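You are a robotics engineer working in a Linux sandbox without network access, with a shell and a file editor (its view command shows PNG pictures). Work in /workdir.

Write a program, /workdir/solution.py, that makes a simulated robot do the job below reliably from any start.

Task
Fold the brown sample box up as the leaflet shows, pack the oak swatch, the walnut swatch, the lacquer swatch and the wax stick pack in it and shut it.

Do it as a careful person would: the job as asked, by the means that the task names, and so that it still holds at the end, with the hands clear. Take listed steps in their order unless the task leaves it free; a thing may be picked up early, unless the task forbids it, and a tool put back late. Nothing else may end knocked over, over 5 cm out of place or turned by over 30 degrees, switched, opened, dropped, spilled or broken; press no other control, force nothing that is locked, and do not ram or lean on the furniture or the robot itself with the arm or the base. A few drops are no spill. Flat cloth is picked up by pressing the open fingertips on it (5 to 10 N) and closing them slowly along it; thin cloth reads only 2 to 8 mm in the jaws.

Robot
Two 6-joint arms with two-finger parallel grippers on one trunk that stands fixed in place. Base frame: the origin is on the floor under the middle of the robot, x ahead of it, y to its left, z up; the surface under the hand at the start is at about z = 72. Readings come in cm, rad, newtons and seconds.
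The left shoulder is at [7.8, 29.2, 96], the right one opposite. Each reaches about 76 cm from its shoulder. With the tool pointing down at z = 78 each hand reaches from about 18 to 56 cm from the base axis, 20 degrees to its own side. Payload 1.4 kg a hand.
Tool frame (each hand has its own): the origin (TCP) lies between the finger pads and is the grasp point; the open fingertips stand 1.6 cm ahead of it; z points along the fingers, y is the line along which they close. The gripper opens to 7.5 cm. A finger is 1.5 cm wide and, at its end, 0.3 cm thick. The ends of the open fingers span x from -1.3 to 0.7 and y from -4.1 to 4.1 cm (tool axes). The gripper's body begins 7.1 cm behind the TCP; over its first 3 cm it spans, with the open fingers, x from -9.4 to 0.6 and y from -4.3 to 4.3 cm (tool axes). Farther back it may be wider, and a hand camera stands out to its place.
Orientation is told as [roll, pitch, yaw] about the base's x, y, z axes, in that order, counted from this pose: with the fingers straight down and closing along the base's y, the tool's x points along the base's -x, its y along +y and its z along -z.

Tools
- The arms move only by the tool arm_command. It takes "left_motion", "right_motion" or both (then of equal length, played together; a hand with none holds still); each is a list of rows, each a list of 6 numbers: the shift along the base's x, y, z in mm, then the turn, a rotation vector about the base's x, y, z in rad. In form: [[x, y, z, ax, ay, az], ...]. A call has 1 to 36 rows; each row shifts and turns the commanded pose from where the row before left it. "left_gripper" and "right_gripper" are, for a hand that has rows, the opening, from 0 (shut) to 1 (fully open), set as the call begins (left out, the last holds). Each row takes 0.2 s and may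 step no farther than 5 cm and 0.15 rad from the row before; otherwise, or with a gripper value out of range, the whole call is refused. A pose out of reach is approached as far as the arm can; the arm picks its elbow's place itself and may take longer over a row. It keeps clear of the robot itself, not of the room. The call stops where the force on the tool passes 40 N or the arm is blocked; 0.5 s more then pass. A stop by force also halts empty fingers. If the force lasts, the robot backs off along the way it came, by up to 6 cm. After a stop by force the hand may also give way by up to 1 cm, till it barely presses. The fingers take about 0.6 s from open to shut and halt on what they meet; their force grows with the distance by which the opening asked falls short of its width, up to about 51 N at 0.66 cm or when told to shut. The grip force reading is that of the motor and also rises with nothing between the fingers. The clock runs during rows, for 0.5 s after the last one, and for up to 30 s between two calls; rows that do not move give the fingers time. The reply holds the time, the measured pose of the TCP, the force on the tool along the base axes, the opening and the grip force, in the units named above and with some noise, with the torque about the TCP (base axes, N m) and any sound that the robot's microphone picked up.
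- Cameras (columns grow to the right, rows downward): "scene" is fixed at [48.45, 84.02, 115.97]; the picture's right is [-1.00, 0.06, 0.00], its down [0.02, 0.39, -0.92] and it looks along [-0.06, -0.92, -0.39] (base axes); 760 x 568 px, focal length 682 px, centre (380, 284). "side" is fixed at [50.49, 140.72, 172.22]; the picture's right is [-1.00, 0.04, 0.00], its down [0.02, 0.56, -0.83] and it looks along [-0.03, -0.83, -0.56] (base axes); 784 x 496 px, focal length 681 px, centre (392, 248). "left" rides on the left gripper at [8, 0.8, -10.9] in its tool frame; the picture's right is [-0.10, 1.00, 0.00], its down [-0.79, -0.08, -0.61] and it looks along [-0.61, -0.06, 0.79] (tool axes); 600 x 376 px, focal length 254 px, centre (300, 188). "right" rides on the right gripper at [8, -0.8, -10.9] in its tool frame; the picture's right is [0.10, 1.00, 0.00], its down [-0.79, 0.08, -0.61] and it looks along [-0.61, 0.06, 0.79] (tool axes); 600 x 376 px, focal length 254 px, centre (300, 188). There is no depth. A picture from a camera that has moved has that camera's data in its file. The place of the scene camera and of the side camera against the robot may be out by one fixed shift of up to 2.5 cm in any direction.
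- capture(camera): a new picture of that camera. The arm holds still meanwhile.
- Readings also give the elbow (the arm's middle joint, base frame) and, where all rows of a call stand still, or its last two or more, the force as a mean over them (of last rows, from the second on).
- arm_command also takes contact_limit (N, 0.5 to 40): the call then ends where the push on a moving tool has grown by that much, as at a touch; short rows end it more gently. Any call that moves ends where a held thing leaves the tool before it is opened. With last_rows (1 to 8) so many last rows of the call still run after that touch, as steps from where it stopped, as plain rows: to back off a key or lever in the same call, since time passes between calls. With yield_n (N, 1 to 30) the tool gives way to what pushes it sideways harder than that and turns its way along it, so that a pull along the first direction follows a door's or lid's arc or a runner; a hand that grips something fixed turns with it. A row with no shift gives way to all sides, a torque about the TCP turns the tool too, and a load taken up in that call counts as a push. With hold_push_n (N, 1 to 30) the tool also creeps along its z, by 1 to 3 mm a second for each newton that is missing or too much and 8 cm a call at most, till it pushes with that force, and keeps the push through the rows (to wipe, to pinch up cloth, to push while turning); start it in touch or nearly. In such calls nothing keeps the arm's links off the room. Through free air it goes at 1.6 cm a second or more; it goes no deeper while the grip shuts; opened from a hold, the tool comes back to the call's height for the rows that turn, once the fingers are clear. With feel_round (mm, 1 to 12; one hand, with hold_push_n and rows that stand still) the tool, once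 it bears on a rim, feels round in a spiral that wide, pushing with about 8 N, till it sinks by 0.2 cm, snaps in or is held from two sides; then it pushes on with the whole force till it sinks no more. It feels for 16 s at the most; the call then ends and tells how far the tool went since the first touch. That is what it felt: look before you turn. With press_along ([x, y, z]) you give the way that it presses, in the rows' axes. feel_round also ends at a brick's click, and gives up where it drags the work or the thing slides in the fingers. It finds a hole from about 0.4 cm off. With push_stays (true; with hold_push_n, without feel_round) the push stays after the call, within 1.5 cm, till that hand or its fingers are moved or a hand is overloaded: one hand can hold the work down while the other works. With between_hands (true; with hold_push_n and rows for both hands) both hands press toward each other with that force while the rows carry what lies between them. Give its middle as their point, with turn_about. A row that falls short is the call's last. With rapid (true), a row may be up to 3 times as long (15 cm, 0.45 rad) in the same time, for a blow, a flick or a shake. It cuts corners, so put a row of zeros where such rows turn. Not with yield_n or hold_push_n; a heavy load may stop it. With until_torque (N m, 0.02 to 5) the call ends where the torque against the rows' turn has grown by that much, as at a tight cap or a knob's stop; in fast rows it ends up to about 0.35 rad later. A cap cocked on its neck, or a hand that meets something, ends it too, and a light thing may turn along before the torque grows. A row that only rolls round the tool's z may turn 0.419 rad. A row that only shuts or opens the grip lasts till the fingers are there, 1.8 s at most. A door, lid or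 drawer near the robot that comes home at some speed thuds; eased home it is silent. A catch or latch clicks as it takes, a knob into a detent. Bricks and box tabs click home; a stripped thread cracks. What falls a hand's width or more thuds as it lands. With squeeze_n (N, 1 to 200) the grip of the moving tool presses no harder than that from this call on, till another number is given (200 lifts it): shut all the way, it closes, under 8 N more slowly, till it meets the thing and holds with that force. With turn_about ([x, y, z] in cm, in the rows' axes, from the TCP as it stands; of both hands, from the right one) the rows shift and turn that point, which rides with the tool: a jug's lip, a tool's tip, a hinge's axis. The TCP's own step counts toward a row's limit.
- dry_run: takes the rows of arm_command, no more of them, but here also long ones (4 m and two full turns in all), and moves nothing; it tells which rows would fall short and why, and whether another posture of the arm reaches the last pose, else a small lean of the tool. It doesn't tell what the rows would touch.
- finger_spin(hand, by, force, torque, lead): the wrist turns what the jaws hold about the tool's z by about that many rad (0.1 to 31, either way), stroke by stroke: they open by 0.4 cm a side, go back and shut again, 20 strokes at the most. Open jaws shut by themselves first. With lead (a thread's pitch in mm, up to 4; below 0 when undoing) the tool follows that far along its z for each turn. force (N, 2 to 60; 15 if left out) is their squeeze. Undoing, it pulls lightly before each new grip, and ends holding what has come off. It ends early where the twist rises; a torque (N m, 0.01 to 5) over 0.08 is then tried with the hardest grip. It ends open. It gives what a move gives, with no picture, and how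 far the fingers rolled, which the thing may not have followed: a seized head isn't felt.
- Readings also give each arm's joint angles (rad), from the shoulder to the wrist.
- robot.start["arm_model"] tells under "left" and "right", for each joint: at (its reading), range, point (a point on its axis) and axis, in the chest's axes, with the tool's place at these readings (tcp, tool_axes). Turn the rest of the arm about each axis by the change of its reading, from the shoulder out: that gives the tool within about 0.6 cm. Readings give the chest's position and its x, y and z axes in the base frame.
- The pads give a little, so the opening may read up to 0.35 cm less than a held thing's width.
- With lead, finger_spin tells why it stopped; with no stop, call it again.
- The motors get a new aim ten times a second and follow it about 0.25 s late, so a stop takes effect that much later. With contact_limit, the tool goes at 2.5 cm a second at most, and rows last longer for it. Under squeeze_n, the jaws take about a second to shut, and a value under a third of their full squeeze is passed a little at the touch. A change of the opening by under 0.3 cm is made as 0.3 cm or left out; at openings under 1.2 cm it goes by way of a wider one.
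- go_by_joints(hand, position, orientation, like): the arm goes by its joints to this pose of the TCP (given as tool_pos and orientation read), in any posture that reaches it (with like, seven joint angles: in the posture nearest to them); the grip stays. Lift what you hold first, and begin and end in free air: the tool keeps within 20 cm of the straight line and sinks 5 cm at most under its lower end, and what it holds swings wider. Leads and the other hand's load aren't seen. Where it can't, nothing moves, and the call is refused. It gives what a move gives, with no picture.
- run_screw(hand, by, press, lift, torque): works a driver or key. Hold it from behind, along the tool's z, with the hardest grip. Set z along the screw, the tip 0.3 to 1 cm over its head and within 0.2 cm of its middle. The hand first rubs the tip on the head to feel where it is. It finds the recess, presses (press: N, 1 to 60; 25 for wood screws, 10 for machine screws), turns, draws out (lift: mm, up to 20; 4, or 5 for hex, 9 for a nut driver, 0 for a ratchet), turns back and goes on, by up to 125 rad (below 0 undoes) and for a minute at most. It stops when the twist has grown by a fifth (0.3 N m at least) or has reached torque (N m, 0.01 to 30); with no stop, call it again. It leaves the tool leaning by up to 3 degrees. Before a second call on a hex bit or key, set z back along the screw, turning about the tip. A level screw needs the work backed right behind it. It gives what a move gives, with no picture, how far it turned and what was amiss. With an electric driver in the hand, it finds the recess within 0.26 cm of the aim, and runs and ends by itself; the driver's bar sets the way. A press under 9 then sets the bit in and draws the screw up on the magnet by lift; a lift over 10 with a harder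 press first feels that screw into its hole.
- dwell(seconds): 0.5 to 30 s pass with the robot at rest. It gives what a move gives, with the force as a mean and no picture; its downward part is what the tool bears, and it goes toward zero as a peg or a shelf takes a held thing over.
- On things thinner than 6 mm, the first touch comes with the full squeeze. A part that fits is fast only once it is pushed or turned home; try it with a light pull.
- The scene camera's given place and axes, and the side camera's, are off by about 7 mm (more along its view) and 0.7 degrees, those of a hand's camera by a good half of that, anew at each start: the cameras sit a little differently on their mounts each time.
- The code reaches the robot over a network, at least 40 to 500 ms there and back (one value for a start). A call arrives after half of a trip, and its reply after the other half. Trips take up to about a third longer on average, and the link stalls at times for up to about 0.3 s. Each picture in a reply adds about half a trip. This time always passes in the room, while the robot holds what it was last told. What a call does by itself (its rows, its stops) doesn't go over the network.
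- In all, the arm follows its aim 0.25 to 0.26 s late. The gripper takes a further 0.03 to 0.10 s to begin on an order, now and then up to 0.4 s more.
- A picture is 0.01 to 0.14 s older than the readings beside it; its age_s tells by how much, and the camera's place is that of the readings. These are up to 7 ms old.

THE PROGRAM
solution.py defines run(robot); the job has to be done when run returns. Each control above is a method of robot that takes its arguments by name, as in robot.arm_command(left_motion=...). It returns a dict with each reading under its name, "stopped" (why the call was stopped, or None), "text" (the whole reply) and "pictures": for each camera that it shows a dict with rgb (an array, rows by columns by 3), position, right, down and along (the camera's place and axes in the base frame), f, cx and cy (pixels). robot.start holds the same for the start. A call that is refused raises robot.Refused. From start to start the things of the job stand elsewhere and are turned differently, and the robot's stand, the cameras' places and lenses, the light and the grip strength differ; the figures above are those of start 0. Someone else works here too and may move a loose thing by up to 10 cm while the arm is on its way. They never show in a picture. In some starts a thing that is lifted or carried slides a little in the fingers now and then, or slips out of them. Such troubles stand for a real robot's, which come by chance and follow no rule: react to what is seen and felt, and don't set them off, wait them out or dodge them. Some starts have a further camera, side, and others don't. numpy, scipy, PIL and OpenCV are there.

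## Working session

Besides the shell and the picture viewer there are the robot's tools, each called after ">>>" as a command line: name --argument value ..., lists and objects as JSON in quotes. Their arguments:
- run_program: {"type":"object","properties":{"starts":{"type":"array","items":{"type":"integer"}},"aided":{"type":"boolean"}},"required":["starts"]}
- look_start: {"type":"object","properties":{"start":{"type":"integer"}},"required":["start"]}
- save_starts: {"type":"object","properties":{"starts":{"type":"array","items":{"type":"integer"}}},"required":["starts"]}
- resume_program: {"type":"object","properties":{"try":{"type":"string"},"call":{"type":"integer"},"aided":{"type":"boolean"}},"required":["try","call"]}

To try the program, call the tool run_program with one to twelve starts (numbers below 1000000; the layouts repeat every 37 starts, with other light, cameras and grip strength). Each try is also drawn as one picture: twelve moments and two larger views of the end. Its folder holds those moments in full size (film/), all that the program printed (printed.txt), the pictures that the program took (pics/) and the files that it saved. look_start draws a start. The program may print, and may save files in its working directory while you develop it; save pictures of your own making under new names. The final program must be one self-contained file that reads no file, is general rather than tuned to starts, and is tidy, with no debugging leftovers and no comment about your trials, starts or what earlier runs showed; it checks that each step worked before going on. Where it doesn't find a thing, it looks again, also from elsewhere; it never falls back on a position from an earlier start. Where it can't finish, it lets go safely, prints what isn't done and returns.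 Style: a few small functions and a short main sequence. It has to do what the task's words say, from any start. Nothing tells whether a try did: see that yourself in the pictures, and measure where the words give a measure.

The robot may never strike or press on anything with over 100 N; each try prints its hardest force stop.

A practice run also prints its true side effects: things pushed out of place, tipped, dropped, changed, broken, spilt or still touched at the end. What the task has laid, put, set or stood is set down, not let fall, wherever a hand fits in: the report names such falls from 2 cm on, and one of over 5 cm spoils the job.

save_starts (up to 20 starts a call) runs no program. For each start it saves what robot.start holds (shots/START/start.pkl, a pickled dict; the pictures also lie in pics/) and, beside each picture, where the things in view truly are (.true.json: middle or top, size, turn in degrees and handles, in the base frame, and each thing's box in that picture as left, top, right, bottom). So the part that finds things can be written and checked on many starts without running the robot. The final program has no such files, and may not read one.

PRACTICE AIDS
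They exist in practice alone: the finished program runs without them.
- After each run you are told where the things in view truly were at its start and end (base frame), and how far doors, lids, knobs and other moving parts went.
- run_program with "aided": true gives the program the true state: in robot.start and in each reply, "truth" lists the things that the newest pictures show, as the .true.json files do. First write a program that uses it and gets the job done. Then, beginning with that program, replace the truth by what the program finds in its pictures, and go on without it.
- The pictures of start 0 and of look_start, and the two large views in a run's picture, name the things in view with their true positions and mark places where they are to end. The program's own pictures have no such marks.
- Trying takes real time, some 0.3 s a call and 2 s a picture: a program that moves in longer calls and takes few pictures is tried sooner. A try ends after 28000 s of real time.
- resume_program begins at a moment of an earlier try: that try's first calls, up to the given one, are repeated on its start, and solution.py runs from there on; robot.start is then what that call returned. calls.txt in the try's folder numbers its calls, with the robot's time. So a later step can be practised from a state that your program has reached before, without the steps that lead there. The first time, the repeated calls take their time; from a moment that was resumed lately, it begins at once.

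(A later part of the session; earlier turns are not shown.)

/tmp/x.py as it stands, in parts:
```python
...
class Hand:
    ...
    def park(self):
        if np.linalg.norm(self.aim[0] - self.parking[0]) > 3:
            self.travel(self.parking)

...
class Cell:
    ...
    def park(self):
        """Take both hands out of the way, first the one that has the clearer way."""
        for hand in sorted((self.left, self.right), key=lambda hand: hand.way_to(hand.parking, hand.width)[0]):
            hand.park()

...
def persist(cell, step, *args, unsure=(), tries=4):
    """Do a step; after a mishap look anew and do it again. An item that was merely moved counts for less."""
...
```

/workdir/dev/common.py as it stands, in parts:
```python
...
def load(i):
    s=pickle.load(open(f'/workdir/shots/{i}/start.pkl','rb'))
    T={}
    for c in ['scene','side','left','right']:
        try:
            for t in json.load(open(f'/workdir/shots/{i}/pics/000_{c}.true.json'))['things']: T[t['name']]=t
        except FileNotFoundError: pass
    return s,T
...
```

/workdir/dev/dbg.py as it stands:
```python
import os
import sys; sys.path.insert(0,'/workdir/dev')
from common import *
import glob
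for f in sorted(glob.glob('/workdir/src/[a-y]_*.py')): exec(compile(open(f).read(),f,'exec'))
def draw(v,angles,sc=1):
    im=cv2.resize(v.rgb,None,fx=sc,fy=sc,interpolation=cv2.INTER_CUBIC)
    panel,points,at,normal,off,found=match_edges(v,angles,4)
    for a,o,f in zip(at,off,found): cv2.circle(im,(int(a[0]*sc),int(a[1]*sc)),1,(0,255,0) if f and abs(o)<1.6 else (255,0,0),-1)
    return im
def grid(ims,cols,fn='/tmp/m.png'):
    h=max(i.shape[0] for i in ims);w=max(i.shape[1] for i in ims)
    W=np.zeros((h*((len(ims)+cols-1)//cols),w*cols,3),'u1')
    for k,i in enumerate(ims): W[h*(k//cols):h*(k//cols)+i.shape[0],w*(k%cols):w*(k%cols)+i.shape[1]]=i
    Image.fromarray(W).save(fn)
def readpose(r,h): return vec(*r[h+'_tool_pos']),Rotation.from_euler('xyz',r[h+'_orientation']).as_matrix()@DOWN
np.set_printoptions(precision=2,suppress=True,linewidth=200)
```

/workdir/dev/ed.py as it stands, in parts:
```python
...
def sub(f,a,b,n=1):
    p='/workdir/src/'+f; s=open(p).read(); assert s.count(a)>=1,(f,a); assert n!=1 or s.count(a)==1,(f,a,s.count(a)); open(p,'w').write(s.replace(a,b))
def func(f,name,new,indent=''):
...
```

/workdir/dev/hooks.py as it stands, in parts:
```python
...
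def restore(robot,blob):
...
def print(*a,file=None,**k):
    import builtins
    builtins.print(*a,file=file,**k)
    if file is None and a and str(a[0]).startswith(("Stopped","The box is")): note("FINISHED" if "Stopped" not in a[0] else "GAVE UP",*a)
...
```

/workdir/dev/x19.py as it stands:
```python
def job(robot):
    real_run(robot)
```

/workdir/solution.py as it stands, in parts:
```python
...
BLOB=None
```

```bash
cd /workdir; for s in 5 30; do echo == $s; grep -E "^---|UNREACH|FAILED" /tmp/fake/out$s.txt | cut -c1-110; done; sed -n 146,262p src/f_fold.py
```

```text
== 5
--- carry wax stick pack right 116 48 1 0.8 [27.33,17.65,0.0] -197.81 3
--- carry oak swatch left 180 30 1 0 [-40.25,-30.5,0.0] -231.46 1
--- carry lacquer swatch right 90 30 1 0 [22.42,30.14,0.0] -168.87 3
--- pinch sideR right -5 -1 10
--- roll sideR 146.42 right 2 -42 -1
--- arrange plan_pinch (34, -9) -130
--- steer sideR right 11 3 0 -1 to (34, -9) -130 room 1.0
--- pinch sideL left -5 -1 10
--- arrange plan_roll (37, -13) -130
--- steer sideR right 11 3 0 -1 to (37, -13) -130 room 1.0
--- roll sideL 137.83 left 5 -30 -1
--- press sideL right 168.93 2 1
--- steer sideR right 11 6 0 -1 to (36, -9) -172 room -2.24
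--- roll bearR 150.0 right 0.0 90 1 [0.0,-10.0,0.3] 36 45 45
UNREACH left [26.73,5.88,74.86]
--- roll bearL 150.0 right 0.0 75 -1 [0.0,-10.0,0.3] 36 45 45
UNREACH left [26.73,5.88,74.86]
--- roll fearL 50.0 right 0.0 120 1 [5.0,-10.0,0.3] 26 0 -45
--- arrange plan_roll (37, -9) -180
--- steer sideR right 11 3 0 1 to (37, -9) -180 room -2.24
--- roll fearL 64.65 right 0.0 105 -1 [0.0,0.0,0.3] 38 0 -45
--- arrange plan_roll (34, -13) -170
--- steer sideR right 11 3 0 1 to (34, -13) -170 room -2.24
--- roll fearL 145.34 left 0.0 75 -1 [-5.0,10.0,0.3] 36 45 -85
--- steer sideR right 11 3 0 1 to (40, -11) -213 room -1.41
--- arrange plan_roll (40, -17) -210
--- steer sideR right 11 3 0 1 to (40, -17) -210 room 3.61
--- roll fearR 150.0 left 0.0 105 1 [0.0,10.0,0.3] 12 0 -45
--- arrange plan_pinch (40, -17) -170
--- steer sideR right 11 3 0 1 to (40, -17) -170 room 5.0
--- pinch inner right 4.7 1 10
--- arrange plan_roll (40, -21) -170
--- steer sideR right 11 3 0 -1 to (40, -21) -170 room 2.5
--- roll inner 116.01 right 0 52 1
--- lift front left 0 30 -1 [-2.0,4.0,0.3] 30 35 -45
--- arrange plan_close (40, -21) -190
--- steer sideR right 11 3 0 -1 to (40, -21) -190 room 2.5
--- close front 2 35 1 [0.0,4.0,0.3] 36 45 -45 -6 12 135 65
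--- pinch wingL right 1.5 1 10
--- arrange plan_roll (40, -21) -220
--- steer sideR right 11 3 0 1 to (40, -21) -220 room 2.5
--- roll wingL 134.79 right -0.5 0 1
--- arrange plan_press (40, -21) -200
--- steer sideR right 11 3 0 1 to (40, -21) -200 room 4.0
--- press wingL right 174.02 1.5 1
--- steer sideR right 11 3 0 1 to (40, -13) -170 room 3.99
--- pinch tuck right 3 1 10
--- roll tuck 132.2 right 3 0 1
--- pinch wingR right 1.5 1 10
--- roll wingR 138.83 right 1.5 -30 1
--- press wingR right 174.02 1.5 1
--- raise right wingL 1.5 15 1 -35 [4.0,-1.0,0.3] 26 0 -45
--- carry oak swatch left 180 36 1 0 [-3.2,3.3,0.3] -270 3
--- carry walnut swatch right -26 48 1 0.8 [-4.76,36.38,0.0] -5.8 3
--- carry walnut swatch right 270 12 1 0 [3.2,3.3,0.3] -360 3
--- carry lacquer swatch right 90 30 1 0 [-3.2,-2.6,0.3] 0 2
--- carry wax stick pack right 90 12 1 0 [3.2,-2.6,0.3] -180 1
--- shut 30 75 0 [-0.0,0.47,-0.88] [1.0,0.0,0.0]
== 30
--- carry walnut swatch right 270 12 1 0 [34.84,-4.25,0.0] -407.71 3
--- carry wax stick pack right 270 12 1 0 [43.83,-18.64,0.0] -428.32 3
--- pinch sideR right 2 -1 10
--- roll sideR 155.0 right -2 0 -1
--- pinch sideL right 2 -1 10
--- roll sideL 150.71 right 5 -15 -1
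--- steer sideL left 11 3 -42 -1 to (36, -9) -172 room -1.41
--- arrange plan_roll (40, -9) -170
--- steer sideL right 11 3 0 -1 to (40, -9) -170 room -1.41
--- roll bearR 150.0 right 0.0 90 1 [-5.0,-10.0,0.3] 12 0 45
--- arrange plan_roll (40, -9) -180
--- steer sideL right 11 3 0 -1 to (40, -9) -180 room -2.14
--- roll bearL 150.0 right 0.0 75 -1 [-5.0,-10.0,0.3] 26 0 45
--- roll fearL 25.0 right 0.0 120 1 [0.0,0.0,0.3] 38 0 -45
--- arrange plan_roll (37, -9) -180
--- steer sideL right 11 3 0 -1 to (37, -9) -180 room -2.14
--- roll fearL 59.83 right 0.0 105 1 [0.0,5.0,0.3] 30 35 45
--- arrange plan_roll (37, -13) -180
--- steer sideL right 11 3 0 -1 to (37, -13) -180 room -1.0
--- roll fearL 140.44 right 0.0 90 -1 [0.0,0.0,0.3] 30 35 -85
--- steer sideL right 11 3 0 1 to (40, -11) -213 room 0.57
--- arrange plan_roll (40, -13) -220
--- steer sideR right 11 3 0 1 to (40, -13) -220 room 0.57
--- roll fearR 150.0 left 0.0 105 1 [-5.0,10.0,0.3] 12 0 -45
--- arrange plan_pinch (40, -17) -170
--- steer sideL right 11 3 0 1 to (40, -17) -170 room 1.96
--- pinch inner right -4.7 1 10
--- arrange plan_roll (43, -21) -180
--- steer sideR right 11 3 0 -1 to (43, -21) -180 room -0.5
--- roll inner 123.55 right -4.7 52 1
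--- arrange plan_lift (43, -21) -200
--- steer sideR right 11 3 0 1 to (43, -21) -200 room -0.5
--- lift front left 0 42 1 [0.0,3.5,0.3] 30 35 -45
--- arrange plan_close (43, -21) -220
--- steer sideR right 11 3 0 1 to (43, -21) -220 room 2.31
--- close front 2 35 1 [0.0,4.0,0.3] 36 45 -45 -4.5 24 135 65
--- pinch wingL right -0.5 1 10
--- roll wingL 138.83 right 1.5 15 1
--- press wingL right 174.02 -0.5 1
--- steer sideR right 11 6 0 1 to (40, -13) -170 room 3.0
--- pinch tuck right 3 1 10
--- roll tuck 132.2 right 3 0 1
--- pinch wingR right 1.5 1 10
--- roll wingR 138.83 right 1.5 -30 1
--- press wingR right 174.02 1.5 1
--- raise right wingL 1.5 15 1 -35 [4.0,-1.0,0.3] 26 0 -45
--- carry oak swatch left 0 12 -1 0 [-16.57,-13.33,0.0] 24.52 1
--- carry oak swatch right 0 30 1 0 [-3.2,3.3,0.3] -90 3
--- carry walnut swatch right 270 12 1 0 [3.2,3.3,0.3] -360 3
--- carry lacquer swatch left 180 36 1 0 [-3.2,-2.6,0.3] -270 2
--- carry wax stick pack right 270 12 1 0 [3.2,-2.6,0.3] -360 1
--- shut 30 75 0 [-0.0,0.47,-0.88] [1.0,0.0,0.0]
    tip, axes = pinch_path(hand, flap, along, side)[0]
    hand.travel((tip + 5 * Z, axes), 7.5)
    hand.look(0.4)
    hand.move([(tip, axes)])
    hand.trim()
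    hand.touch((tip, axes))
    path = pinch_path(hand, flap, along, side)[:count]
    with suppress(Failed):
        hand.move(path[1:3], step=1.2, settle=1)
        hand.ease(30)
        hand.move(path[3:4], 0, squeeze_n=21, settle=5)
        where(hand, "shut", name)  # dev
        hand.move(path[4:], turn=0.06, settle=1)
    where(hand, "rolled", name)  # dev
    if hand.width > 2.8:
        cell.wait(20)
        where(hand, "held", name)  # dev
        cell.angles[name] = max(cell.angles[name], 25 if flap.length < 4.2 else 19)
    else:
        cell.angles[name] += 2
    with suppress(Failed):
        hand.move([hand.pushing(hand.pose, -8 * Z)], 7.5, settle=1)
    hand.move([(tip + 0.3 * Z - 0.5 * flap.out, flap.axes(105, 0, side)), (tip + 5 * Z, axes)], 7.5)
    hand.look(1.2, **{name: 10})


def holding_path(hand, spot, lean, swing, turn, press=20):
    toward = turn_z(swing) @ hand.toward_shoulder(spot)
    pose = spot, tool_axes(leaning(toward, lean), turn_z(turn) @ toward)
    return [(spot + 7 * Z, pose[1]), (spot + 1.2 * Z, pose[1]), pose, hand.pushing(pose, -press * Z) if press and hand.reaches([pose], 0) else pose]


def hold_beside(holder, spots, room):
    """A way to press on the card at one of the spots, clear of the room that the other arm takes."""
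    card, best = card_points(holder.cell.angles), (1.8, None)
    room = room[np.unique(np.round(room / 1.2), axis=0, return_index=True)[1]]
    for (lean, swing), spot, turn in product(HOLDING_LEANS, spots, (0, 45, -45, 85, -85)):
        hold = vec(*spot, CARD), lean, swing, turn
        pose = holding_path(holder, *hold, 0)[2]
        if holder.cell.supported(hold[0], 2) and gap(holder.room([pose], 0), room) > best[0] and not hand_meets(pose, 0, card[card[:, 2] > 0.8], 0.6):
            path = holding_path(holder, *hold)
            clear = holder.reaches(path, 0) and gap(holder.room(path[2:], 0), room)
            if clear > 4.5:
                return hold
            best = (clear, hold) if clear > best[0] else best
    return best[1]


def hold_down(holder, hold):
    holder.cell.other(holder).park()
    holder.travel(holding_path(holder, *hold)[0], 0)
    holder.look(0.3)
    holder.move(holding_path(holder, *hold)[1:2], step=1.5)
    holder.touch(holding_path(holder, *hold)[2], CARD)
    holder.move(holding_path(holder, *hold)[3:], step=1.5, settle=1)
    where(holder, "holding", "-")  # dev


def approach(flap, along, tilt, side):
    """Poses that bring the fingers, 3 cm open, round a flap's edge; under a low flap, one slides along the table."""
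    tip, axes = flap.grip(flap.taken, along, tilt, side)
    if not flap.low:
        return [(tip - back * axes[:, 2], axes) for back in (5.5, 3, 0)]
    edge, low = flap.at(flap.now, flap.length, along), 0.3 + 0.45 * abs(np.sin(np.radians(tilt)))
    slope = flap.way(flap.taken) / flap.way(flap.taken)[2]
    under = edge - (edge[2] - low) * slope
    outside = under + 1.05 * np.linalg.norm(slope) * flap.out
    above = outside + max(edge[2] + 0.2 - low, 0.6) * slope
    path = [finger_pose(spot, axes, 3, flap.out) for spot in (above + 3.4 * Z, above, outside, under)]
    return path + [(under - 0.3 * Z, axes)]


def rolls(cell, flap, least, goal, places, tilts):
    """The ways to turn a flap in one grip, the best first: how far, with which hand, and how."""
    angles, found = np.linspace(flap.taken, goal, 25), []
    card = card_points(cell.angles, np.array(NAMES)[CARRIED[flap.name]])
    needed = np.sum([angle < least or resting(angle) < flap.now + 3 for angle in angles])
    for tilt, along, side in product(tilts, places, (-1, 1)):
        path = flap.grips(angles, along, tilt, side)
        for hand in (cell.right, cell.left):
            count = hand.follows(path, 0.3)
            if count > needed and hand.reaches(approach(flap, along, tilt, side), 3):
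                count = next((k for k in range(count) if hand_meets(path[k], 0.3, card)), count)
                if count > needed:
                    score = angles[count - 1] - 12 * (abs(along) > 7) - 0.5 * tilts.index(tilt) - 8 * cell.tried[flap.name, hand.name, along, tilt, side]
                    found.append((score, angles[count - 1], hand, (along, tilt, side)))
    return [way[1:] for way in sorted(found, key=lambda way: -way[0])]


def take_flap(hand, name, *how, squeeze=200):
    """Grip a flap by its faces. Returns the angle at which it is held."""
    cell = hand.cell
    hand.travel(approach(Flap(cell.angles, name), *how)[0], 3)
    hand.look(0.4, **{name: 4})
    flap = Flap(cell.angles, name)
    path = approach(flap, *how)
    hand.move(path[1:2])
    hand.trim()
    if flap.low and cell.supported(path[2][0], 1.5):
        hand.touch(path[2])
    hand.move(path[2:4], step=0.7 if flap.low else 1.2, settle=1)
    where(hand, "around", name)  # dev
    hand.move(path[-1:], 0, squeeze_n=squeeze, step=0.6, settle=4)
    where(hand, "gripped", name)  # dev
    if hand.width < 0.1:
        cell.doubt(**{name: 40})
        raise Failed(f"the fingers missed the {name}")
    return flap.taken


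def let_go(hand, slid=1.2, **doubts):
    hand.move([hand.aim], 3, settle=1)
    hand.back_off(5.5)
    hand.look(slid, **doubts)


def note_fold(cell, name, most):
```

```bash
cd /workdir; sed -n 364,608p src/f_fold.py
```

```text
def fold_flap(cell, name, places, least, rest):
    """Turn a flap that lies on the table past upright, so that it springs back to the angle rest, or to the least one."""
    goal, middle, rolled, presses = rest / resting(1), [along for along in places if abs(along) < 7], False, 0
    for attempt in range(10):
        flap, farthest = Flap(cell.angles, name), min(goal, 155)
        if flap.now > least - 2 * max(presses - 1, 0):
            return
        if flap.now < (17 if attempt < 2 else 11):
            pinch_lift(cell, name, middle)
        elif flap.now < 55 or not rolled and rolls(cell, flap, farthest - 5, farthest, places, TILTS):
            roll_flap(cell, name, 105, farthest, places)
            rolled = True
        else:
            press_flap(cell, name, min(goal + 13 + 5 * presses, 182), middle)
            presses += 1
    raise Failed(f"the {name} does not stay up")


def fold_ear(cell, name, least=79):
    """Turn an ear past square, while the other hand holds the box by card that lies flat."""
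    spots = [spot for spot in product((-5, 0, 5), (-10, -5, 0, 5, 10)) if np.linalg.norm(spot - PANELS[name][1][:2]) > 12.5]
    spots = sorted((spot for spot in spots if spot[1] > -4 or not cell.locked), key=lambda spot: abs(spot[1]) > 7)
    for attempt in range(5):
        if cell.angles[name] > (least if attempt < 2 else 70):
            return
        roll_flap(cell, name, 140, 150, (0.0,), UPRIGHT, spots)
    raise Failed(f"the {name} does not stay folded")


def sliding_way(cell, spot, yaw):
    """Shifts and turns (box frame) that lead the box to a place and heading, in a bow round what stands on the table."""
    shift, swing = (vec(*spot, TABLE) - cell.origin) @ cell.turn * vec(1, 1, 0), wrap(yaw - cell.yaw)
    card = card_points(cell.angles)[::9]

    def way(bow):
        return [(share * shift + np.sin(np.pi * share) * bow, share * swing) for share in np.linspace(0, 1, 11)]

    def cost(bow):
        return np.linalg.norm(bow) + sum(max(1 - cell.room_round(card @ turn_z(turn).T + place), 0) + 3 * (not cell.supported(place, 4))
                                         for place, turn in way(bow))

    return way(min((size * heading(toward) for size in (0, 4, 8) for toward in range(0, 360, 45)), key=cost))


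def sliding_path(pose, way):
    """The poses that take the gripped box along a way; the pads and the card give by a few degrees."""
    return [(turn_z(swing) @ pose[0] + shift + 0.5 * Z, turn_z(swing + np.clip(swing, -4, 4)) @ pose[1]) for shift, swing in way]


def plan_slide(cell, way):
    """The grip on a side that takes the box farthest along a way, after that part of the way."""
    best = [], None, None, None
    for tilt, name, hand, along, side in product(TILTS, SIDES, (cell.right, cell.left), (3, -3, 6, -6), (-1, 1)):
        flap = Flap(cell.angles, name)
        if len(best[0]) < len(way) and flap.now > LOW and hand.reaches(approach(flap, along, tilt, side), 3):
            pose = flap.grip(flap.now, along, tilt, side)
            count = hand.follows(sliding_path(pose, way), 3)
            if count > len(best[0]) and not hand_meets(pose, 3, card_points(cell.angles, [name])):
                best = way[:count], hand, name, (along, tilt, side)
    return best


def slide(hand, way):
    cell, (tip, axes) = hand.cell, hand.pose
    hand.move(sliding_path((tip, axes), way), step=1.2, turn=0.05, settle=1)
    hand.trim(0.6, 4, vec(1, 1, 0))
    turn = turn_z(np.degrees(rotvec(hand.pose[1] @ axes.T)[2]) - np.clip(way[-1][1], -4, 4))
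    cell.origin, cell.turn = cell.in_base((hand.pose[0] - turn @ tip) * vec(1, 1, 0)), cell.turn @ turn
    hand.relax()


def steer(cell, spot, yaw):
    """Slide the box to a place and heading, by a raised side."""
    for attempt in range(4):
        if distance_to(cell, (spot, yaw)) < 2.5 + attempt / 2:
            return
        way, hand, name, how = plan_slide(cell, sliding_way(cell, spot, yaw))
        if len(way) < 3:
            raise Failed("the box cannot be moved to where both hands reach it")
        note("--- steer", name, hand.name, len(way), *how, "to", spot, yaw, "room", min(cell.room_round(card_points(cell.angles) @ turn_z(t).T + p) for p, t in way))  # dev
        cell.other(hand).park()
        take_flap(hand, name, *how)
        slide(hand, way[1:])
        where(hand, "steered", name)  # dev
        let_go(hand)


def follow(hand, route, **options):
    """Go along a route of poses, each with its opening and the force that it takes."""
    for pose, width, force in route:
        with suppress(Slipped):
            hand.move([hand.pushing(pose, force)], width, **options)
        where(hand, "route", *WATCH)  # dev


def lifting_route(angles, *how):
    """The inner wall, held by its faces, draws the front wall up and lets it down again."""
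    route = [(pose, 3, np.zeros(3)) for pose in approach(Flap(angles, "inner"), *how)[:1]]
    for front, bend, pull in ((15, 5, 1), (35, -5, 3), (52, -22, 5), (65, -33, 6), (45, -15, 2), (30, 0, 0)):
        pose = Flap({**angles, "front": front}, "inner").grip(angles["inner"] + bend, *how)
        route.append((pose, 0, pull * Flap(angles, "front").way(front + 90)))
    return route


def hold_during(hand, route, along):
    """If the hand can follow the route: how the other one can hold the box meanwhile, in line with the push."""
    if can_follow(hand, route):
        room = np.concatenate([hand.room([pose, hand.pushing(pose, force)], width) for pose, width, force in route])
        return hold_beside(hand.cell.other(hand), [(along, 1), (along, 3.5), (along - 2, 4), (along, 5)], room)


def plan_lift(cell):
    for tilt, hand, side in product(TILTS[:7], (cell.left, cell.right), (1, -1)):
        hold = hold_during(hand, lifting_route(cell.angles, 0, tilt, side), 0)
        if hold:
            return hand, (0, tilt, side), hold


def lift_front(cell):
    """Crease the front wall, so that a finger fits under it."""
    hand, how, hold = arrange(cell, [partial(plan_lift, cell)], "front wall")
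    note("--- lift front", hand.name, *how, *hold)  # dev
    hold_down(cell.other(hand), hold)
    take_flap(hand, "inner", *how)
    follow(hand, lifting_route(cell.angles, *how)[1:], step=0.8)
    cell.angles["front"] = 25
    let_go(hand, 0.3, front=12, inner=12)
    hand.park()
    cell.other(hand).back_off(7)


def closing_route(angles, along, tilt, side):
    """One finger's pad raises the front wall; then the other finger turns the inner wall over the ears and down."""
    flap, route = Flap(angles, "front"), []

    def add(tip, lean, width, force):
        route.append((finger_pose(tip, flap.axes(lean, tilt, side), width, -Y), width, force))

    for back, up, push in ((7.0, 5, 0), (6.4, 1.6, 0), (6.2, -0.1, 2), (6.0, 0.9, 0), (4.0, 0.8, 0)):
        add(flap.at(0, back, along) + up * Z, 50, 7.2, -push * Z)
    for front, lean, depth, push in ((40, 55, 1.4, 2), (57, 62, 1.7, 3), (70, 56, 1.8, 5), (82, 50, 1.9, 7), (90, 44, 2.0, 8)):
        add(flap.at(front, flap.length, along, -CARD / 2) - depth * flap.way(max(lean, front)), lean, 7.2, push * flap.way(front + 90))
    for lean, width, *force in ((45, 4.5, 7, -2), (58, 3.9, 4, -7), (72, 3.5, 2, -9), (84, 3.0, 0, -9), (90, 2.2, 0, -7)):
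        add(flap.at(90, 2.6, along, -CARD / 2), lean, width, vec(0, *force))
    return route


def stroking_route(along, axes):
    return [((vec(along, -7.25, height), axes), width, -push * Z) for height, width, push in ((3.0, 2.3, 0), (1.7, 1.2, 17))]


def topping_route(along, lean, toward, turn):
    """The shut fingertips press on the top of the front wall."""
    spot, axes = vec(along, -7.15, 5.3), tool_axes(leaning(heading(toward), lean), heading(turn))
    return [((spot + lift * Z, axes), 0, vec(0, push / 14, -push)) for lift, push in ((6, 0), (1.3, 0), (0, 8), (0, 28))]


def plan_top(hand, room):
    for lean, along, toward, turn in product((0, 12, 24), (-4.5, -6), (180, 135, 90), (90, 65, 115)):
        route = topping_route(along, lean, toward, turn)
        if can_follow(hand, route) and gap(hand.room([route[0][0], route[3][0], hand.pushing(*route[3][::2])], 0), room) > 2.5:
            return along, lean, toward, turn


def plan_close(cell):
    for how in ((2, 35, 1), (2, 26, 1), (3, 42, 1), (1, 18, 1)):
        route = closing_route(cell.angles, *how)
        stroke = stroking_route(how[0], route[-1][0][1])
        hold = hold_during(cell.left, route + stroke, how[0])
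        top = hold and plan_top(cell.right, cell.left.room([stroke[0][0], cell.left.pushing(*stroke[1][::2])], 2.3))
        if top:
            return how, hold, top


def stroke_down(hand, along, axes, squeeze):
    """Squeeze the double wall and stroke down it, which draws the inner wall down."""
    (high, width, _), (low, _, force) = stroking_route(along, axes)
    hand.relax()
    hand.move([high], max(width, hand.width + 0.6 * (squeeze > 13)), settle=1)
    hand.trim(0.7, 1.2)
    hand.lead = np.zeros(3)
    where(hand, "high", "front", "inner", "top")  # dev
    with suppress(Failed):
        hand.move([high], 0, squeeze_n=squeeze, settle=6)
        where(hand, "soft", "front", "inner", "top")  # dev
        hand.move([hand.pushing(low, force)], step=1, settle=2)
    where(hand, "down", "front", "inner", "top")  # dev


def turn_in(hand, how):
    """Raise the front wall and turn the inner wall over the ears. Returns the hand's axes."""
    cell = hand.cell
    hand.travel(*closing_route(cell.angles, *how)[0][:2])
    hand.look(inner=4, front=4)
    route = closing_route(cell.angles, *how)
    hand.move([route[1][0]], step=1.2)
    hand.touch(route[2][0])
    hand.move([route[3][0]])
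    hand.trim(0.25)
    follow(hand, route[4:], step=0.9, turn=0.08)
    cell.wait(1)
    if hand.width > 2.9:
        cell.angles.update(front=45, inner=100)
        raise Failed("the inner wall does not go over the ears")
    cell.angles.update(front=90, inner=175)
    return route[-1][0][1]


def press_top(hand, top):
    route = topping_route(*top)
    hand.back_off(8)
    hand.travel(*route[0][:2])
    with suppress(Lost):
        hand.look(0.3, inner=6)
    hand.move([route[1][0]], step=1.5)
    hand.trim()
    with suppress(Failed):
        follow(hand, route[2:], step=1, settle=1)


def close_front(cell):
    """Raise the front wall, fold the inner wall over the ears and press its tabs into the floor until they click."""
    how, hold, top = arrange(cell, [partial(plan_close, cell)], "front wall")
    note("--- close front", *how, *hold, *top)  # dev
    hand, helper, clicks = cell.left, cell.right, cell.clicks
    hold_down(helper, hold)
    axes = turn_in(hand, how)
    stroke_down(hand, how[0], axes, 13)
    if cell.clicks == clicks:
        press_top(helper, top)
    for attempt in range(6):
        if cell.clicks == clicks:
            stroke_down(hand, how[0], axes, 14 + 10 * attempt * (hand.width > 1.6))
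            cell.wait(4)
    cell.locked = LOCKED if cell.clicks > clicks else {}
    cell.angles.update(cell.locked or dict(front=55, inner=110))
    cell.doubts = {name: doubt for name, doubt in cell.doubts.items() if name not in cell.locked}
    hand.relax()
    hand.move([(hand.aim[0] + 0.5 * Z, axes)], 4, settle=1)
    helper.back_off(6)
    helper.park()
    hand.back_off(7)
    if not cell.locked:
        raise Failed("the tabs of the front wall did not click")
    hand.look(1.0)
```

```bash
cd /workdir; grep -n "src" dev/fake.py; sed 's#/workdir/src#/tmp/src_072b#g' dev/fake.py > dev/fake_old.py; export OMP_NUM_THREADS=1 OPENBLAS_NUM_THREADS=1; printf '%s\n' 5 30 34 26 14 33 21 | xargs -P 2 -I{} sh -c "timeout 200 python3 dev/fake_old.py dev/x19.py {} > /tmp/fake/old{}.txt 2>&1"; for s in 5 30 34 26 14 33 21; do o=/tmp/fake/old$s.txt; echo "$s $(grep FINISHED $o) steer $(grep -c -e '--- steer' $o) $(tail -1 $o) | $(grep -e '--- arrange' $o | cut -d' ' -f3 | tr '\n' ' ')"; done; ls -d runs/06[5-9]* runs/07[01]* | sed 's/runs.//' | tr '\n' ' '
```

```text
5 FINISHED The box is folded, packed and shut. steer 13 94.3s | plan_pinch plan_roll plan_roll plan_roll plan_roll plan_pinch plan_roll plan_close plan_roll plan_press 
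30 FINISHED The box is folded, packed and shut. steer 12 49.3s | plan_roll plan_roll plan_roll plan_roll plan_roll plan_pinch plan_roll plan_lift plan_close 
34 FINISHED The box is folded, packed and shut. steer 11 75.9s | plan_pinch plan_roll plan_roll plan_roll plan_pinch plan_roll plan_lift plan_roll 
26 FINISHED The box is folded, packed and shut. steer 11 31.3s | plan_pinch plan_roll plan_roll plan_roll plan_pinch plan_close plan_pinch plan_roll 
14 FINISHED The box is folded, packed and shut. steer 9 29.7s | plan_pinch plan_roll plan_roll plan_pinch plan_close plan_roll 
33 FINISHED The box is folded, packed and shut. steer 9 31.4s | plan_pinch plan_roll plan_roll plan_pinch plan_close 
21 FINISHED The box is folded, packed and shut. steer 8 25.0s | plan_pinch plan_roll plan_pinch plan_roll plan_close 
065_start17 066_start17 067_start17 068_start17 069_start17 070_start0 070_start10 070_start12 070_start22 070_start29 070_start6 071_start0 071_start10 071_start12 071_start14 071_start17 071_start22 071_start26 071_start29 071_start3 071_start34 071_start4 071_start6 
```

```bash
cd /workdir; cat > dev/x21.py <<'EOF'
def job(robot):
    cell=restore(robot,BLOB)
    try:
        persist(cell, shut_lid, unsure=["back","lid"], tries=2); print("The box is shut")
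    except Failed as e: print("Stopped",e)
    cell.park()
EOF
grep -n -B6 -m1 -e "--- shut" runs/072_start59/log.txt | cut -c1-140; python3 -c "
import pickle
C=pickle.load(open('runs/072_start59/cps.pkl','rb')); print([k for k in C if k!='table' and 745<k<765])
C=pickle.load(open('runs/072_start51/cps.pkl','rb')); print([k for k in C if k!='table' and 715<k<735])
C=pickle.load(open('runs/072_start40/cps.pkl','rb')); print([k for k in C if k!='table' and 430<k<455])"; grep -n -B3 -m1 -e "--- shut" runs/072_start51/log.txt | cut -c1-140; sed -n 1,48p dev/hooks.py | cut -c1-220
```

```text
450-  inside oak swatch 0.79948264 [-3.0,4.25,0.3] 0
451-  inside walnut swatch 0.7116756 [3.25,3.75,0.3] 0
452-  inside lacquer swatch 0.035406437 [-3.25,-2.25,0.3] 90
453-  inside wax stick pack 0.91832864 [3.25,-2.5,0.3] 0
454-items False
455-items False
456:--- shut 30 75 0 [-0.0,0.47,-0.88] [1.0,0.0,0.0]
[746, 747, 748, 749, 750, 751, 752, 753, 754, 755, 756, 757, 758, 759, 760, 761, 762, 763, 764]
[716, 717, 718, 719, 720, 721, 722, 723, 724, 725, 726, 727, 728, 729, 730, 731, 732, 733, 734]
[431, 432, 433, 434, 435, 436, 437, 438, 439, 440, 441, 442, 443, 444, 445, 446, 447, 448, 449, 450, 451, 452]
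436-  inside walnut swatch 0.8065386 [2.75,3.75,0.3] 0
437-  inside lacquer swatch 0.3836185 [-3.0,-2.75,0.3] 90
438-  inside wax stick pack 0.9592568 [3.25,-3.0,0.3] 0
439:--- shut 30 75 0 [-0.0,0.47,-0.88] [1.0,0.0,0.0]
import pickle, os, time
LOG = open('log.txt', 'w')
TRUTH = {}
SHORT = {'right side':'sideR','left side':'sideL','right front ear':'fearR','left front ear':'fearL','right back ear':'bearR','left back ear':'bearL',
         'front wall':'front','wall top':'top','inner wall':'inner','back wall':'back','lid':'lid','lid flap':'tuck','right lid wing':'wingR','left lid wing':'wingL'}
def fmt(x):
    if isinstance(x,(np.ndarray,float)): return str(np.round(x,2).tolist()).replace(' ','')
    return x
def note(*a):
    print(*map(fmt,a),file=LOG,flush=True)
class Spy:
    """wraps the robot: counts calls, keeps truth, logs odd text"""
    def __init__(s,robot): s.r=robot; s.start=robot.start; s.Refused=robot.Refused; s.n=0; s.take(robot.start); s.hist=[]
    def take(s,r):
        for l in r['text'].split('\n'):
            if l.strip() and not l.startswith(('t:','left_','right_','chest','taken','left joints','right joints','stopped in','stops so')): note('TXT',s.n,l[:260])
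        for t in r.get('truth',[]):
            n=t['name'].replace('brown sample box ',''); TRUTH[SHORT.get(n,n.replace('brown sample ',''))]=dict(t,call=s.n)
        return r
    def __getattr__(s,name):
        f=getattr(s.r,name)
        def call(**kw):
            if CELLS: CPS[s.n]=snapshot(CELLS[-1],{})
            r=f(**kw); s.n+=1; s.take(r)
            if r.get('stopped'): note('STOP',s.n,r['stopped'])
            s.hist.append((s.n,name,kw,{k:v for k,v in r.items() if k not in('pictures','truth')}))
            return r
        return call
def true_angles(fresh=None):
    a={k:t['now'] for k,t in TRUTH.items() if k in NAMES and (fresh is None or t['call']>=fresh)}
    if 'inner' in a: a['inner']+=TRUTH['top']['now'] if 'top' in TRUTH else 0
    return a
def angs(d): return ' '.join('%s=%.0f'%(k,v) for k,v in d.items() if abs(v)>1.5 and (k[:4]!='bear' or len(d)<3))
def box_error(cell):
    b=TRUTH.get('box')
    if not b: return ''
    t=TRUTH.get('inside')
    c=vec(*b['centre'])
    return 'boxerr %s %.1f%s'%(fmt(((c-cell.origin)@cell.turn)[:2].round(1)),wrap(b['yaw']-np.degrees(np.arctan2(cell.turn[1,0],cell.turn[0,0]))),' tilt %s'%b['tilt'] if b.get('tilt') else '')
LOOKS=[]
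HAZ=True
def looked(hand,view,counts):
    c=hand.cell; ta=true_angles(); before,slid,unsure,n,tip=view.dev
    note('look',n,hand.name[0],float(counts),'off',hand.offset.round(1),np.degrees(rotvec(hand.twist)).round(1),box_error(c),*['%s %.0f/%s'%(k,c.angles[k],'%.0f'%ta[k] if k in ta else '?') for k in unsure])
    LOOKS.append(dict(n=n,hand=hand.name,rgb=view.rgb,f=view.f,centre=view.centre,eye=view.eye,axes=view.axes,before=before,tip=tip,slid=slid,unsure=unsure,angles=dict(c.angles),truth=ta))
CHEAT=True
def cheat(cell,unsure):
    if CHEAT: cell.angles.update(true_angles(cell.robot.n))
```

```bash
cd /workdir; dev/cp 072_start59 759 && dev/mk2 dev/x21.py cp.pkl; sed -n 755,763p runs/072_start59/calls.txt
```

```text
/workdir/runs/072_start59
755 1899.5 s arm_command
756 1903.9 s arm_command
757 1904.2 s capture
758 1904.7 s capture
759 1905.1 s capture
760 1910.1 s arm_command
761 1915.2 s arm_command
762 1915.4 s capture
763 1919.1 s arm_command
```

>>> resume_program --try "072_start59" --call 759 --aided true

```text
start 59: the program ran to its end; ended at 2021 s after 37 calls; force stops 0; side effects: none; picture: runs/076_start59/film.png
truly, at the start (base frame, cm): brown sample box middle [38.3, -11.7, 72.1], turned -155.0 degrees; oak swatch middle [46.8, 19.5, 72.9], turned -75.0 degrees; brown sample box inside top [38.4, -11.9, 72.3], turned -155.0 degrees; walnut swatch middle [57.7, 21.5, 72.9], turned -71.0 degrees; lacquer swatch middle [54.5, 8.6, 72.9], turned -1.0 degrees; wax stick pack middle [65.0, 3.3, 72.9], turned -169.0 degrees; brown sample box back wall middle [42.6, -20.8, 72.1], turned to -0.0 degrees (shut 90.0, open 0.0); brown sample box right side middle [28.4, -16.4, 72.1], turned to 0.0 degrees (shut 90.0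, open 0.0); brown sample box right back ear middle [32.7, -25.4, 72.1], turned to 0.0 degrees (shut 90.0, open 0.0); brown sample box front wall middle [34.0, -2.7, 72.1], turned to -0.0 degrees (shut 90.0, open 0.0); brown sample box left side middle [48.3, -7.0, 72.1], turned to 0.0 degrees (shut 90.0, open 0.0); brown sample box left back ear middle [52.5, -16.0, 72.1], turned to 0.0 degrees (shut 90.0, open 0.0); brown sample box right front ear middle [24.0, -7.2, 72.1], turned to -0.0 degrees (shut 90.0, open 0.0); brown sample box wall top middle [32.8, -0.2, 72.1], turned to -0.0 degrees (shut 90.0, open 0.0); brown sample box lid middle [46.7, -29.3, 72.1], turned to 0.0 degrees (shut 90.0, open 0.0); brown sample box inner wall middle [31.7, 2.2, 72.1], turned to 0.0 degrees (shut 90.0, open 0.0)
truly, at the end (base frame, cm): brown sample box middle [40.3, -12.4, 72.1], turned -169.0 degrees; oak swatch middle [44.3, -16.0, 73.2], turned -168.0 degrees; brown sample box inside top [40.3, -12.5, 72.3], turned -169.0 degrees; walnut swatch middle [37.9, -16.8, 73.2], turned -168.0 degrees; lacquer swatch middle [43.0, -8.8, 73.2], turned 11.0 degrees; wax stick pack middle [36.8, -10.6, 73.2], turned -170.0 degrees; brown sample box right back ear middle [35.8, -20.8, 74.5], turned to 89.4 degrees (shut 90.0, open 0.0); watch pillow middle [7.1, -59.4, 73.9], turned -45.0 degrees; brown sample box right lid wing middle [32.6, -14.4, 74.7], turned to 99.4 degrees (shut 90.0, open 0.0); brown sample box right side middle [31.8, -14.1, 74.5], turned to 89.7 degrees (shut 90.0, open 0.0); brown sample box back wall middle [41.8, -20.0, 74.5], turned to 87.5 degrees (shut 90.0, open 0.0); brown sample box lid middle [40.4, -13.1, 76.5], turned to 95.1 degrees (shut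 90.0, open 0.0); brown sample box left back ear middle [47.6, -18.4, 74.5], turned to 89.4 degrees (shut 90.0, open 0.0); long divider middle [-4.1, -60.6, 74.7], turned -45.0 degrees; brown sample box right front ear middle [33.2, -6.3, 74.5], turned to 89.6 degrees (shut 90.0, open 0.0); brown sample box wall top middle [38.9, -5.2, 76.9], turned to 80.4 degrees (shut 90.0, open 0.0)
truly, parts that move: brown sample box back wall turns from 90 (shut) to 0 (open) degrees: -0 at the start, -1.5 to 90.5 on the way, 87.5 at the end; brown sample box right side turns from 90 (shut) to 0 (open) degrees: 0 at the start, 0 to 141.9 on the way, 89.7 at the end; brown sample box right back ear turns from 90 (shut) to 0 (open) degrees: 0 at the start, -12.2 to 145.6 on the way, 89.4 at the end; brown sample box front wall turns from 90 (shut) to 0 (open) degrees: -0 at the start, -0.1 to 90.6 on the way, 89.5 at the end; brown sample box left side turns from 90 (shut) to 0 (open) degrees: 0 at the start, 0 to 150.4 on the way, 89.7 at the end; brown sample box left back ear turns from 90 (shut) to 0 (open) degrees: 0 at the start, -37.9 to 150.3 on the way, 89.4 at the end; brown sample box right front ear turns from 90 (shut) to 0 (open) degrees: -0 at the start, -12 to 150.3 on the way, 89.6 at the end; brown sample box wall top turns from 90 (shut) to 0 (open) degrees: -0 at the start, -0.2 to 81.9 on the way, 80.4 at the end
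The box is shut
```

```bash
cd /workdir; grep -vE "trim|hazards|resync" runs/076_start59/log.txt | cut -c1-170 | tail -24
```

```text
  route 776 r tip [-0.3,16.9,13.3] w 0.84 g 0 F [-1,1,-1] tuck=80 top=80 lid=4 inner=179 front=90 boxerr [-0.2,0.1] -0.6
  route 777 r tip [-0.4,13.2,15.1] w 0.84 g 0 F [0,2,-1] tuck=80 top=80 lid=6 inner=179 front=90 boxerr [-0.2,0.1] -0.6
  route 778 r tip [-0.1,10.4,16.0] w 0.81 g 0 F [-3,2,0] tuck=80 top=80 lid=7 inner=179 front=90 boxerr [-0.2,0.1] -0.6 tilt 1
  route 779 r tip [-0.1,6.7,16.2] w 0.84 g 0 F [-1,2,0] tuck=80 top=80 lid=8 inner=179 front=90 boxerr [-0.2,0.1] -0.6 tilt 1
  route 780 r tip [0.0,5.2,14.5] w 0.84 g 0 F [-1,1,1] tuck=80 top=80 lid=18 inner=179 front=90 boxerr [-0.2,0.1] -0.6 tilt 1
  route 781 r tip [-0.0,3.6,13.3] w 0.84 g 0 F [0,0,1] tuck=80 top=80 lid=28 inner=179 front=90 boxerr [-0.2,0.1] -0.6 tilt 1
  route 782 r tip [0.0,2.3,11.5] w 0.84 g 0 F [1,1,1] tuck=80 top=80 lid=40 inner=179 back=90 front=90 boxerr [-0.2,0.1] -0.6 tilt 1
  route 783 r tip [0.0,1.5,10.0] w 0.84 g 0 F [0,1,2] tuck=80 top=80 lid=51 inner=179 back=90 front=90 boxerr [-0.2,0.1] -0.6
  route 784 r tip [0.1,1.0,8.8] w 0.84 g 0 F [0,1,3] tuck=80 top=80 lid=59 inner=179 back=90 front=90 boxerr [-0.2,0.1] -0.6
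  route 785 r tip [0.1,0.8,7.6] w 0.81 g 0 F [-1,2,9] tuck=93 top=80 lid=67 inner=179 back=90 front=90 boxerr [-0.2,0.1] -0.6
  route 787 r tip [0.2,0.9,5.6] w 0.81 g 0 F [0,1,5] tuck=107 top=80 lid=86 inner=179 back=88 front=90 boxerr [-0.2,0.0] -0.6
  left off 788 l tip [-0.1,-10.5,10.7] w 2.38 g 0 F [0,-1,0] tuck=105 lid=88 back=87 boxerr [-0.2,0.0] -0.6
  route 789 r tip [0.2,1.2,5.2] w 0.76 g 0 F [-3,1,18] tuck=105 top=80 lid=88 inner=179 back=88 boxerr [-0.2,0.0] -0.6
  eased 790 r tip [0.1,0.6,5.9] w 0.84 g 0 F [-1,0,0] tuck=91 lid=87 back=88 boxerr [-0.2,0.0] -0.6
  route 791 r tip [0.4,1.2,4.4] w 0.76 g 0 F [-1,-1,13] tuck=85 top=80 lid=95 inner=179 back=88 boxerr [0.1,0.3] -0.6
  held 792 r tip [0.4,1.2,4.4] w 0.76 g 0 F [-1,0,14] tuck=85 lid=95 back=88 boxerr [0.1,0.3] -0.6
  off 793 r tip [1.5,6.2,15.7] w 0.84 g 0 F [-1,0,-2] tuck=85 lid=95 back=88 boxerr [0.1,0.3] -0.6
look 794 r 0.83 off [-0.3,-0.5,-0.7] [-3.2,3.0,1.9] boxerr [0.0,-0.3] 0.0 lid 86/95 back 89/88
  inside oak swatch 0.00052775757 [-6.75,-2.25,0.3] 0
  inside walnut swatch 0.00013004956 [-6.75,-2.25,0.3] 0
  inside lacquer swatch 0.0 [-7.5,-7.5,0.3] 0
  inside wax stick pack 0.0 [-7.5,-7.5,0.3] 0
FINISHED The box is shut
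END wingR=99 sideR=90 tuck=85 top=80 lid=95 fearR=90 inner=179 back=88 front=90 sideL=90 wingL=96 fearL=90
```

```bash
cd /workdir; dev/mk2 dev/x19.py; cp -r src /tmp/src_077
```

```text
(no output)
```

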